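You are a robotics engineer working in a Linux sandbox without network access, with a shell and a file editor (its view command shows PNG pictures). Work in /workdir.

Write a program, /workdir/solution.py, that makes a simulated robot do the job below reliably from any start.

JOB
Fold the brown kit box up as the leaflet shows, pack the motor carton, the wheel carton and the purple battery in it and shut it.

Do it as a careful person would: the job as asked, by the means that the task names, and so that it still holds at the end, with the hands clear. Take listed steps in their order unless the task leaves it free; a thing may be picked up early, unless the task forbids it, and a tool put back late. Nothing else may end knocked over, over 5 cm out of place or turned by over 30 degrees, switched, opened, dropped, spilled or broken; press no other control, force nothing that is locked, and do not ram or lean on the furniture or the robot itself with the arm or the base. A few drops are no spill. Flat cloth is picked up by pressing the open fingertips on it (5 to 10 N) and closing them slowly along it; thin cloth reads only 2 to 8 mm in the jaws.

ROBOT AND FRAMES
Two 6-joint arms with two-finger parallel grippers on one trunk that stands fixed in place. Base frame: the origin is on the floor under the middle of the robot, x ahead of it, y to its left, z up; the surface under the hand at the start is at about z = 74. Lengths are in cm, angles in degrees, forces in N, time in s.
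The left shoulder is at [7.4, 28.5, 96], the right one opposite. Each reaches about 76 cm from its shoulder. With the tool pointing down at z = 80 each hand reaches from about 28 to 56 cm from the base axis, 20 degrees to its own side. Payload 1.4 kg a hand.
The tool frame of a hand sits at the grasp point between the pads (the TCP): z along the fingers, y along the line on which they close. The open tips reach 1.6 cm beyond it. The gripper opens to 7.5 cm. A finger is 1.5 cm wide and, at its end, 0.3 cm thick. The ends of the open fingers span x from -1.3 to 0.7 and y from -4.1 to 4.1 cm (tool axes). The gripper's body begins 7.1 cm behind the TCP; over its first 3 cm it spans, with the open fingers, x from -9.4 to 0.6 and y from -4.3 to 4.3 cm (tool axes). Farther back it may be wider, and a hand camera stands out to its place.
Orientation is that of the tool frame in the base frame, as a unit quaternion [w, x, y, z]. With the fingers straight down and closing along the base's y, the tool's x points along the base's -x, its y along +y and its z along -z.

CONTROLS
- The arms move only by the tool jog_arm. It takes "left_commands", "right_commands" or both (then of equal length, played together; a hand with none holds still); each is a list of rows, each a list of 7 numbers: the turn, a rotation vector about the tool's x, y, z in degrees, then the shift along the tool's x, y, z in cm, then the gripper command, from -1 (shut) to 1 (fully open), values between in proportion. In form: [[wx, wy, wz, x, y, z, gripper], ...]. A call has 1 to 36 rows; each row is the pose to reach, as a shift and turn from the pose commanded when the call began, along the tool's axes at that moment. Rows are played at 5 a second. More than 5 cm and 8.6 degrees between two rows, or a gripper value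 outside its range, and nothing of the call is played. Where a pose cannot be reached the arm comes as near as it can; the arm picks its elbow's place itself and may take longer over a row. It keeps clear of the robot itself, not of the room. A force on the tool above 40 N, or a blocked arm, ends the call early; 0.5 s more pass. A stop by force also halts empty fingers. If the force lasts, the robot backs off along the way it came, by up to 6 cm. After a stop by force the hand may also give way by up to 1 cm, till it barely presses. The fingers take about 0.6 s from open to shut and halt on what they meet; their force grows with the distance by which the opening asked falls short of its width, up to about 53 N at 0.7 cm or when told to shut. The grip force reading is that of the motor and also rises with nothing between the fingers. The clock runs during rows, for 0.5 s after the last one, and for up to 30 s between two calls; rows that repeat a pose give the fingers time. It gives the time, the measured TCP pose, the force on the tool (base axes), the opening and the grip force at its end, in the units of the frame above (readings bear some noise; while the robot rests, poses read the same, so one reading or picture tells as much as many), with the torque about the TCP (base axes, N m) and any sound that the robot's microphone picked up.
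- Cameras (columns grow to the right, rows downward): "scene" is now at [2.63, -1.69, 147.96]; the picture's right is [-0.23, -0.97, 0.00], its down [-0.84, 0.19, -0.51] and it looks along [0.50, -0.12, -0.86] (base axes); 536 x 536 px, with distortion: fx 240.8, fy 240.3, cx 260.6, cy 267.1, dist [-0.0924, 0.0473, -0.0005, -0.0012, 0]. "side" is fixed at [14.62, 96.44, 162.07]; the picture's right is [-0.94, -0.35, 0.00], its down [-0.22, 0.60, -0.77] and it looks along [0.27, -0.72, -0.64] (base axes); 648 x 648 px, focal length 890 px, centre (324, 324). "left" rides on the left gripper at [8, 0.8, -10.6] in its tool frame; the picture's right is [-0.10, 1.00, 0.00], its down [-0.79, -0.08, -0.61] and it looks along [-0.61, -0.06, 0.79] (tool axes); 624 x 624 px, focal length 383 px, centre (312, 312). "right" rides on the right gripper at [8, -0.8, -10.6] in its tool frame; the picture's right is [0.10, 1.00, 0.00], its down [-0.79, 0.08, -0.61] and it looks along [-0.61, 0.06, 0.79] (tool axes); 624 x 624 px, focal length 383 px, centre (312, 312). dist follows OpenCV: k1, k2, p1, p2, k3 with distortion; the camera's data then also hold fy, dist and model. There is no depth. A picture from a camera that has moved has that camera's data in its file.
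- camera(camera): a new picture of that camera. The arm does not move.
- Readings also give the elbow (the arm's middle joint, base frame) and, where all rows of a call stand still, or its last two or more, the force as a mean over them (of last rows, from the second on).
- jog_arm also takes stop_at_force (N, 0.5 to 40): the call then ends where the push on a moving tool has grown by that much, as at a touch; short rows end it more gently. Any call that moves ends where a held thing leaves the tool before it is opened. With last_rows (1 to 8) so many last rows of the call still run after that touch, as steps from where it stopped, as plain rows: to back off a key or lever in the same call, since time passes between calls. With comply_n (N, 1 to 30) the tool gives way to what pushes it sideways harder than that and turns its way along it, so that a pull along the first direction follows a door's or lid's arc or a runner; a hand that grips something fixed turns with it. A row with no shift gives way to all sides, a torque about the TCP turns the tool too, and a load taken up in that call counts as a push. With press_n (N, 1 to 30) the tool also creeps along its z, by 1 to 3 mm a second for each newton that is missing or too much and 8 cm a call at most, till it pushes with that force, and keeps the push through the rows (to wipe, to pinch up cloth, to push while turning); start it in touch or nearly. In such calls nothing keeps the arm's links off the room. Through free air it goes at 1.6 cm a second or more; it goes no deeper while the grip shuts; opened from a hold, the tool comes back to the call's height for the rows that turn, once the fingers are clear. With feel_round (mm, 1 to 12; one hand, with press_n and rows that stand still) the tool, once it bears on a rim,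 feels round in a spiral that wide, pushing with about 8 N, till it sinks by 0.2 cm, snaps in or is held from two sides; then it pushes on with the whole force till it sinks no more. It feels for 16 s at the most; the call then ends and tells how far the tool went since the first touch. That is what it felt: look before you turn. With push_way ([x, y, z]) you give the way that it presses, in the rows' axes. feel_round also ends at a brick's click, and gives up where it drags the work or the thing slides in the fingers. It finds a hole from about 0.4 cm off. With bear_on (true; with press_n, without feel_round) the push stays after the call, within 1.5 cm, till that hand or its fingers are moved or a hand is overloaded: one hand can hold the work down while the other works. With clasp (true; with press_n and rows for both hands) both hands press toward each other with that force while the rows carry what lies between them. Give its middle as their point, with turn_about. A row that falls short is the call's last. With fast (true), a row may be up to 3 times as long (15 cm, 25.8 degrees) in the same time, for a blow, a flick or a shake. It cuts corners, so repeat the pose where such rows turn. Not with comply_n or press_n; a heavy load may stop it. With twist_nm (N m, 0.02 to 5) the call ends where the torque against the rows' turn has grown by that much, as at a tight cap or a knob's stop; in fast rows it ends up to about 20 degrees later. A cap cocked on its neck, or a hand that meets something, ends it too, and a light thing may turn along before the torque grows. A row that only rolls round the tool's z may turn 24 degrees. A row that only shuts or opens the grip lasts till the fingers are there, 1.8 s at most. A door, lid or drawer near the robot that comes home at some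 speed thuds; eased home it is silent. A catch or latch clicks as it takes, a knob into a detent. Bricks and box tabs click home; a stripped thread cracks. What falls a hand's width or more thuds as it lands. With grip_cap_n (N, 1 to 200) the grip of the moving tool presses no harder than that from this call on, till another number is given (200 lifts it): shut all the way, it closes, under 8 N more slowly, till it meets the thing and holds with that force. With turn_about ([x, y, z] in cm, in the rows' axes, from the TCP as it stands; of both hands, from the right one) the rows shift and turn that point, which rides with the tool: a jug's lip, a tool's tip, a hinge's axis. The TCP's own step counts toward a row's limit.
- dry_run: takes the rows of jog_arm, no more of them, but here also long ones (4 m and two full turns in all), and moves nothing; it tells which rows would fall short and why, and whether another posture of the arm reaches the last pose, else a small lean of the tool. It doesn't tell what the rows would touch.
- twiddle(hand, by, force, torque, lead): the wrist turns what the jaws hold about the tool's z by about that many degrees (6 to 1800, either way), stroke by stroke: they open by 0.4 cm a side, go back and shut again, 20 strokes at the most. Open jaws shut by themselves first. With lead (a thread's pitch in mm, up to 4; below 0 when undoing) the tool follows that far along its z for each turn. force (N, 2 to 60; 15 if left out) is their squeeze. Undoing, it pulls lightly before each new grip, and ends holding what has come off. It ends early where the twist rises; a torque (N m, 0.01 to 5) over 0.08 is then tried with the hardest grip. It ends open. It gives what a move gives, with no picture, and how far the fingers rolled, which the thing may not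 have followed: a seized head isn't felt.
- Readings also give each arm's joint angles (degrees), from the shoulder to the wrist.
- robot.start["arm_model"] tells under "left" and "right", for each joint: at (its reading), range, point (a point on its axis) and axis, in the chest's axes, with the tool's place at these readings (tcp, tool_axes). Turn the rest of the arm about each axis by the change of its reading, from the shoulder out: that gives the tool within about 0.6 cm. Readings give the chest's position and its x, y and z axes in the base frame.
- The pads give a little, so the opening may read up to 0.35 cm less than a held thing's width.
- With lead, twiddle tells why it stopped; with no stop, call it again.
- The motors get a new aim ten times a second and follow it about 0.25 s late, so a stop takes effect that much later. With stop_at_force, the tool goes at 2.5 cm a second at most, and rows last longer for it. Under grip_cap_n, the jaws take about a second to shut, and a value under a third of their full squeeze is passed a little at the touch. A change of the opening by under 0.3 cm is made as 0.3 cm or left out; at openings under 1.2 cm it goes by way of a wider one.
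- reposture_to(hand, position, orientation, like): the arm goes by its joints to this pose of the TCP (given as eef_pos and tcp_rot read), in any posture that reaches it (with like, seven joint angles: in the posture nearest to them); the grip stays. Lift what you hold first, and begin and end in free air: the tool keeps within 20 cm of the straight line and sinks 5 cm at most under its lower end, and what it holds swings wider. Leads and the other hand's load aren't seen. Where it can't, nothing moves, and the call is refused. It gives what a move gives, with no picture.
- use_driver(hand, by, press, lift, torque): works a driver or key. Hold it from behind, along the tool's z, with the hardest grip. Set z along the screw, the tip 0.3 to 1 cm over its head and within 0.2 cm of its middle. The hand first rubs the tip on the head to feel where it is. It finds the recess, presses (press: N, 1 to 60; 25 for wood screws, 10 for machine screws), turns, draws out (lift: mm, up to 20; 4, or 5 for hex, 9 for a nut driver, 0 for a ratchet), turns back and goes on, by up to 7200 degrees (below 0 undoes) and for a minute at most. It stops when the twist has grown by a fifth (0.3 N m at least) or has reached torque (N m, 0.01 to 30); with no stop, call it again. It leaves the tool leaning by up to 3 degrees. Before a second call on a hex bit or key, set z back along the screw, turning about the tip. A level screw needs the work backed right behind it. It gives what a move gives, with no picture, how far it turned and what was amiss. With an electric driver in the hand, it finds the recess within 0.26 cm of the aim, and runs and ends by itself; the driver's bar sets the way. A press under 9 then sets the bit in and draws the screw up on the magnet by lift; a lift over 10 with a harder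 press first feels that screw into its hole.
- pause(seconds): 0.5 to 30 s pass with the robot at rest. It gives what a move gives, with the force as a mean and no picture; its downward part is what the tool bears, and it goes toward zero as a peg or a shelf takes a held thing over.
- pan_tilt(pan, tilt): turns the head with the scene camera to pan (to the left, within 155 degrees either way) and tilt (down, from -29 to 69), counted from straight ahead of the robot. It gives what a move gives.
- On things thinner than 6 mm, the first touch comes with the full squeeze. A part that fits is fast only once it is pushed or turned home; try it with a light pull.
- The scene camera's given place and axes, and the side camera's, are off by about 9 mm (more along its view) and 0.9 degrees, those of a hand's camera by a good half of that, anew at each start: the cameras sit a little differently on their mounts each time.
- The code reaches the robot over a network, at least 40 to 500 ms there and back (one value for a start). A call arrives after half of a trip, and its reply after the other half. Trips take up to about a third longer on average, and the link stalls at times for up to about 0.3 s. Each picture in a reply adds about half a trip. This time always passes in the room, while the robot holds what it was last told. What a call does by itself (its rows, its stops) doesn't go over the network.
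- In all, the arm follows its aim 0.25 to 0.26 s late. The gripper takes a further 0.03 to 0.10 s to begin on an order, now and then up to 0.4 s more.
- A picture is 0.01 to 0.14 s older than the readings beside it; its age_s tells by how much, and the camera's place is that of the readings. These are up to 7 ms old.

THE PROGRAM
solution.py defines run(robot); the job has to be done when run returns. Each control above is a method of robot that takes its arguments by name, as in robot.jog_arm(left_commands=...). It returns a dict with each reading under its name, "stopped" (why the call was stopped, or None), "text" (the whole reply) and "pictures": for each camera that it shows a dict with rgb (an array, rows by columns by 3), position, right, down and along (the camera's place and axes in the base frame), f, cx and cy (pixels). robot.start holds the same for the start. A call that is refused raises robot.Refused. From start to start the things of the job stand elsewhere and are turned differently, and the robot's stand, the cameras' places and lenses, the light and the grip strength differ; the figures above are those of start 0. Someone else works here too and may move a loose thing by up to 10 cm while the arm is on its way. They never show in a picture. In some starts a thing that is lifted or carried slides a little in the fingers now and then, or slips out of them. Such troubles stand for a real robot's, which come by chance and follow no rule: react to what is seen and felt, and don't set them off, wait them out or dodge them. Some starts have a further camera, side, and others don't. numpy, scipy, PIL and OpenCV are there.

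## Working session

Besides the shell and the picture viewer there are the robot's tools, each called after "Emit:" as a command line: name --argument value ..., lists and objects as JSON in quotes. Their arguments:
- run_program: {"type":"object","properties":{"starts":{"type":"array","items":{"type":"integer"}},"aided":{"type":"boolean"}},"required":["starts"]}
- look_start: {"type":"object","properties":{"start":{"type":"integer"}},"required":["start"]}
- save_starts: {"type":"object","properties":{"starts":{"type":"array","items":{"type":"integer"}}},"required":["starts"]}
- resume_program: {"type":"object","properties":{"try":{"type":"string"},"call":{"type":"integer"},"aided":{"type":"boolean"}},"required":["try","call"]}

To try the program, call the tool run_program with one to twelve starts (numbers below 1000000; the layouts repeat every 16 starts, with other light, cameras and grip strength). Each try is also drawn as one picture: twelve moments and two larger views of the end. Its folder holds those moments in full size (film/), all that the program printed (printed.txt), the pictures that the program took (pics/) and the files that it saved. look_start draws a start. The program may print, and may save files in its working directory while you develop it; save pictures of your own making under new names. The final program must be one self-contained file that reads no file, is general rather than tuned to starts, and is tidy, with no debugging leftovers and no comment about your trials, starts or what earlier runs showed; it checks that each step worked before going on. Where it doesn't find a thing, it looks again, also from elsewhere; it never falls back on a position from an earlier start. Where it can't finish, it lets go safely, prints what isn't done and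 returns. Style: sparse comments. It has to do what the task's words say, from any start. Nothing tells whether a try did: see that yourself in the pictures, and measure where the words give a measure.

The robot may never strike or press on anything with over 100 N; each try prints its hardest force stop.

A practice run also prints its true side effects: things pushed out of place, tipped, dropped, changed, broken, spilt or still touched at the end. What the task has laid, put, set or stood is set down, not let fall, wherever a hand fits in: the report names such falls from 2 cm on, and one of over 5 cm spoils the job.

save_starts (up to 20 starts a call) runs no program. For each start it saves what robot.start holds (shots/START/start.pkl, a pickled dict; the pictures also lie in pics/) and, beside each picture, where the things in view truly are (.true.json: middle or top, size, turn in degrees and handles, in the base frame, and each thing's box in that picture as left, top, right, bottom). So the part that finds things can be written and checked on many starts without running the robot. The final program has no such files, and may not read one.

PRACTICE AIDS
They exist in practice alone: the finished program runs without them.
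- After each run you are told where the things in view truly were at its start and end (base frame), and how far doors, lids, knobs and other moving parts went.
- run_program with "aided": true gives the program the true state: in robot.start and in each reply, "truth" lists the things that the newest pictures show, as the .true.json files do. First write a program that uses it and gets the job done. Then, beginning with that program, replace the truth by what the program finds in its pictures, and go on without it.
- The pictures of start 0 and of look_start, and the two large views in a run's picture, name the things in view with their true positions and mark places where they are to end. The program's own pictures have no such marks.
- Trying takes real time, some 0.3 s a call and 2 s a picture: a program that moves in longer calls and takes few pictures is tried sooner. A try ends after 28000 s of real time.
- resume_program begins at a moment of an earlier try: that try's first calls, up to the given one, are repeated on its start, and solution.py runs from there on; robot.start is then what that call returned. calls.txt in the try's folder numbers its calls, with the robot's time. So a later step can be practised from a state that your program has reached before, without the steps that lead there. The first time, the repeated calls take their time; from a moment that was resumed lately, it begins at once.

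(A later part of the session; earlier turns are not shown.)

```bash
cd /workdir; cmp solution.py runs/177_start1151/solution.py && cmp solution.py runs/178_start1167/solution.py && echo "identical to both validated runs"; grep -n -i -E "open\(|pickle|truth|aided|#DEV|imwrite|\.json|start ?[0-9]|debug|trial" solution.py; grep -n -E "^(import|from) " solution.py; grep -n "print(" solution.py; sed -n '/^def undone/,$p' solution.py
```

```text
identical to both validated runs
7:import collections
8:import contextlib
9:import itertools
10:import math
11:import re
13:import cv2
14:import numpy as np
15:from scipy.fft import fft2, ifft2
16:from scipy.optimize import least_squares, minimize
17:from scipy.spatial.transform import Rotation as Rot
941:            print(f'survey: {why}')
1129:            print(f'look: {why}')
2107:            print(f'{name}: {why}')
2136:        print(f'giving up: {why}')
2140:    print('not done: ' + ', '.join(left) if left else 'the box is folded, packed and shut')
def undone(body, box, items):
    """The parts of the job that were not seen to be done."""
    if box is None:
        return ['folding', 'packing', 'shutting']
    parts = {'folding the walls': box.angles['inner wall'] > 85,
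             'locking the tabs': body.clicks >= 2,
             'folding the lid': shut(box) or lid_step(box) is None,
             **{f'packing the {item}': shut(box) or item.packed(box) for item in items},
             'shutting the lid': shut(box)}
    return [part for part, done in parts.items() if not done]


def run(robot):
    body, box, items = Body(robot), None, [Item(name) for name in ITEMS]
    try:
        box = survey(body)
        proceed(body, box, items)
    except Exception as why:
        print(f'giving up: {why}')
        with contextlib.suppress(Trouble):
            body.recover()
    left = undone(body, box, items)
    print('not done: ' + ', '.join(left) if left else 'the box is folded, packed and shut')
```

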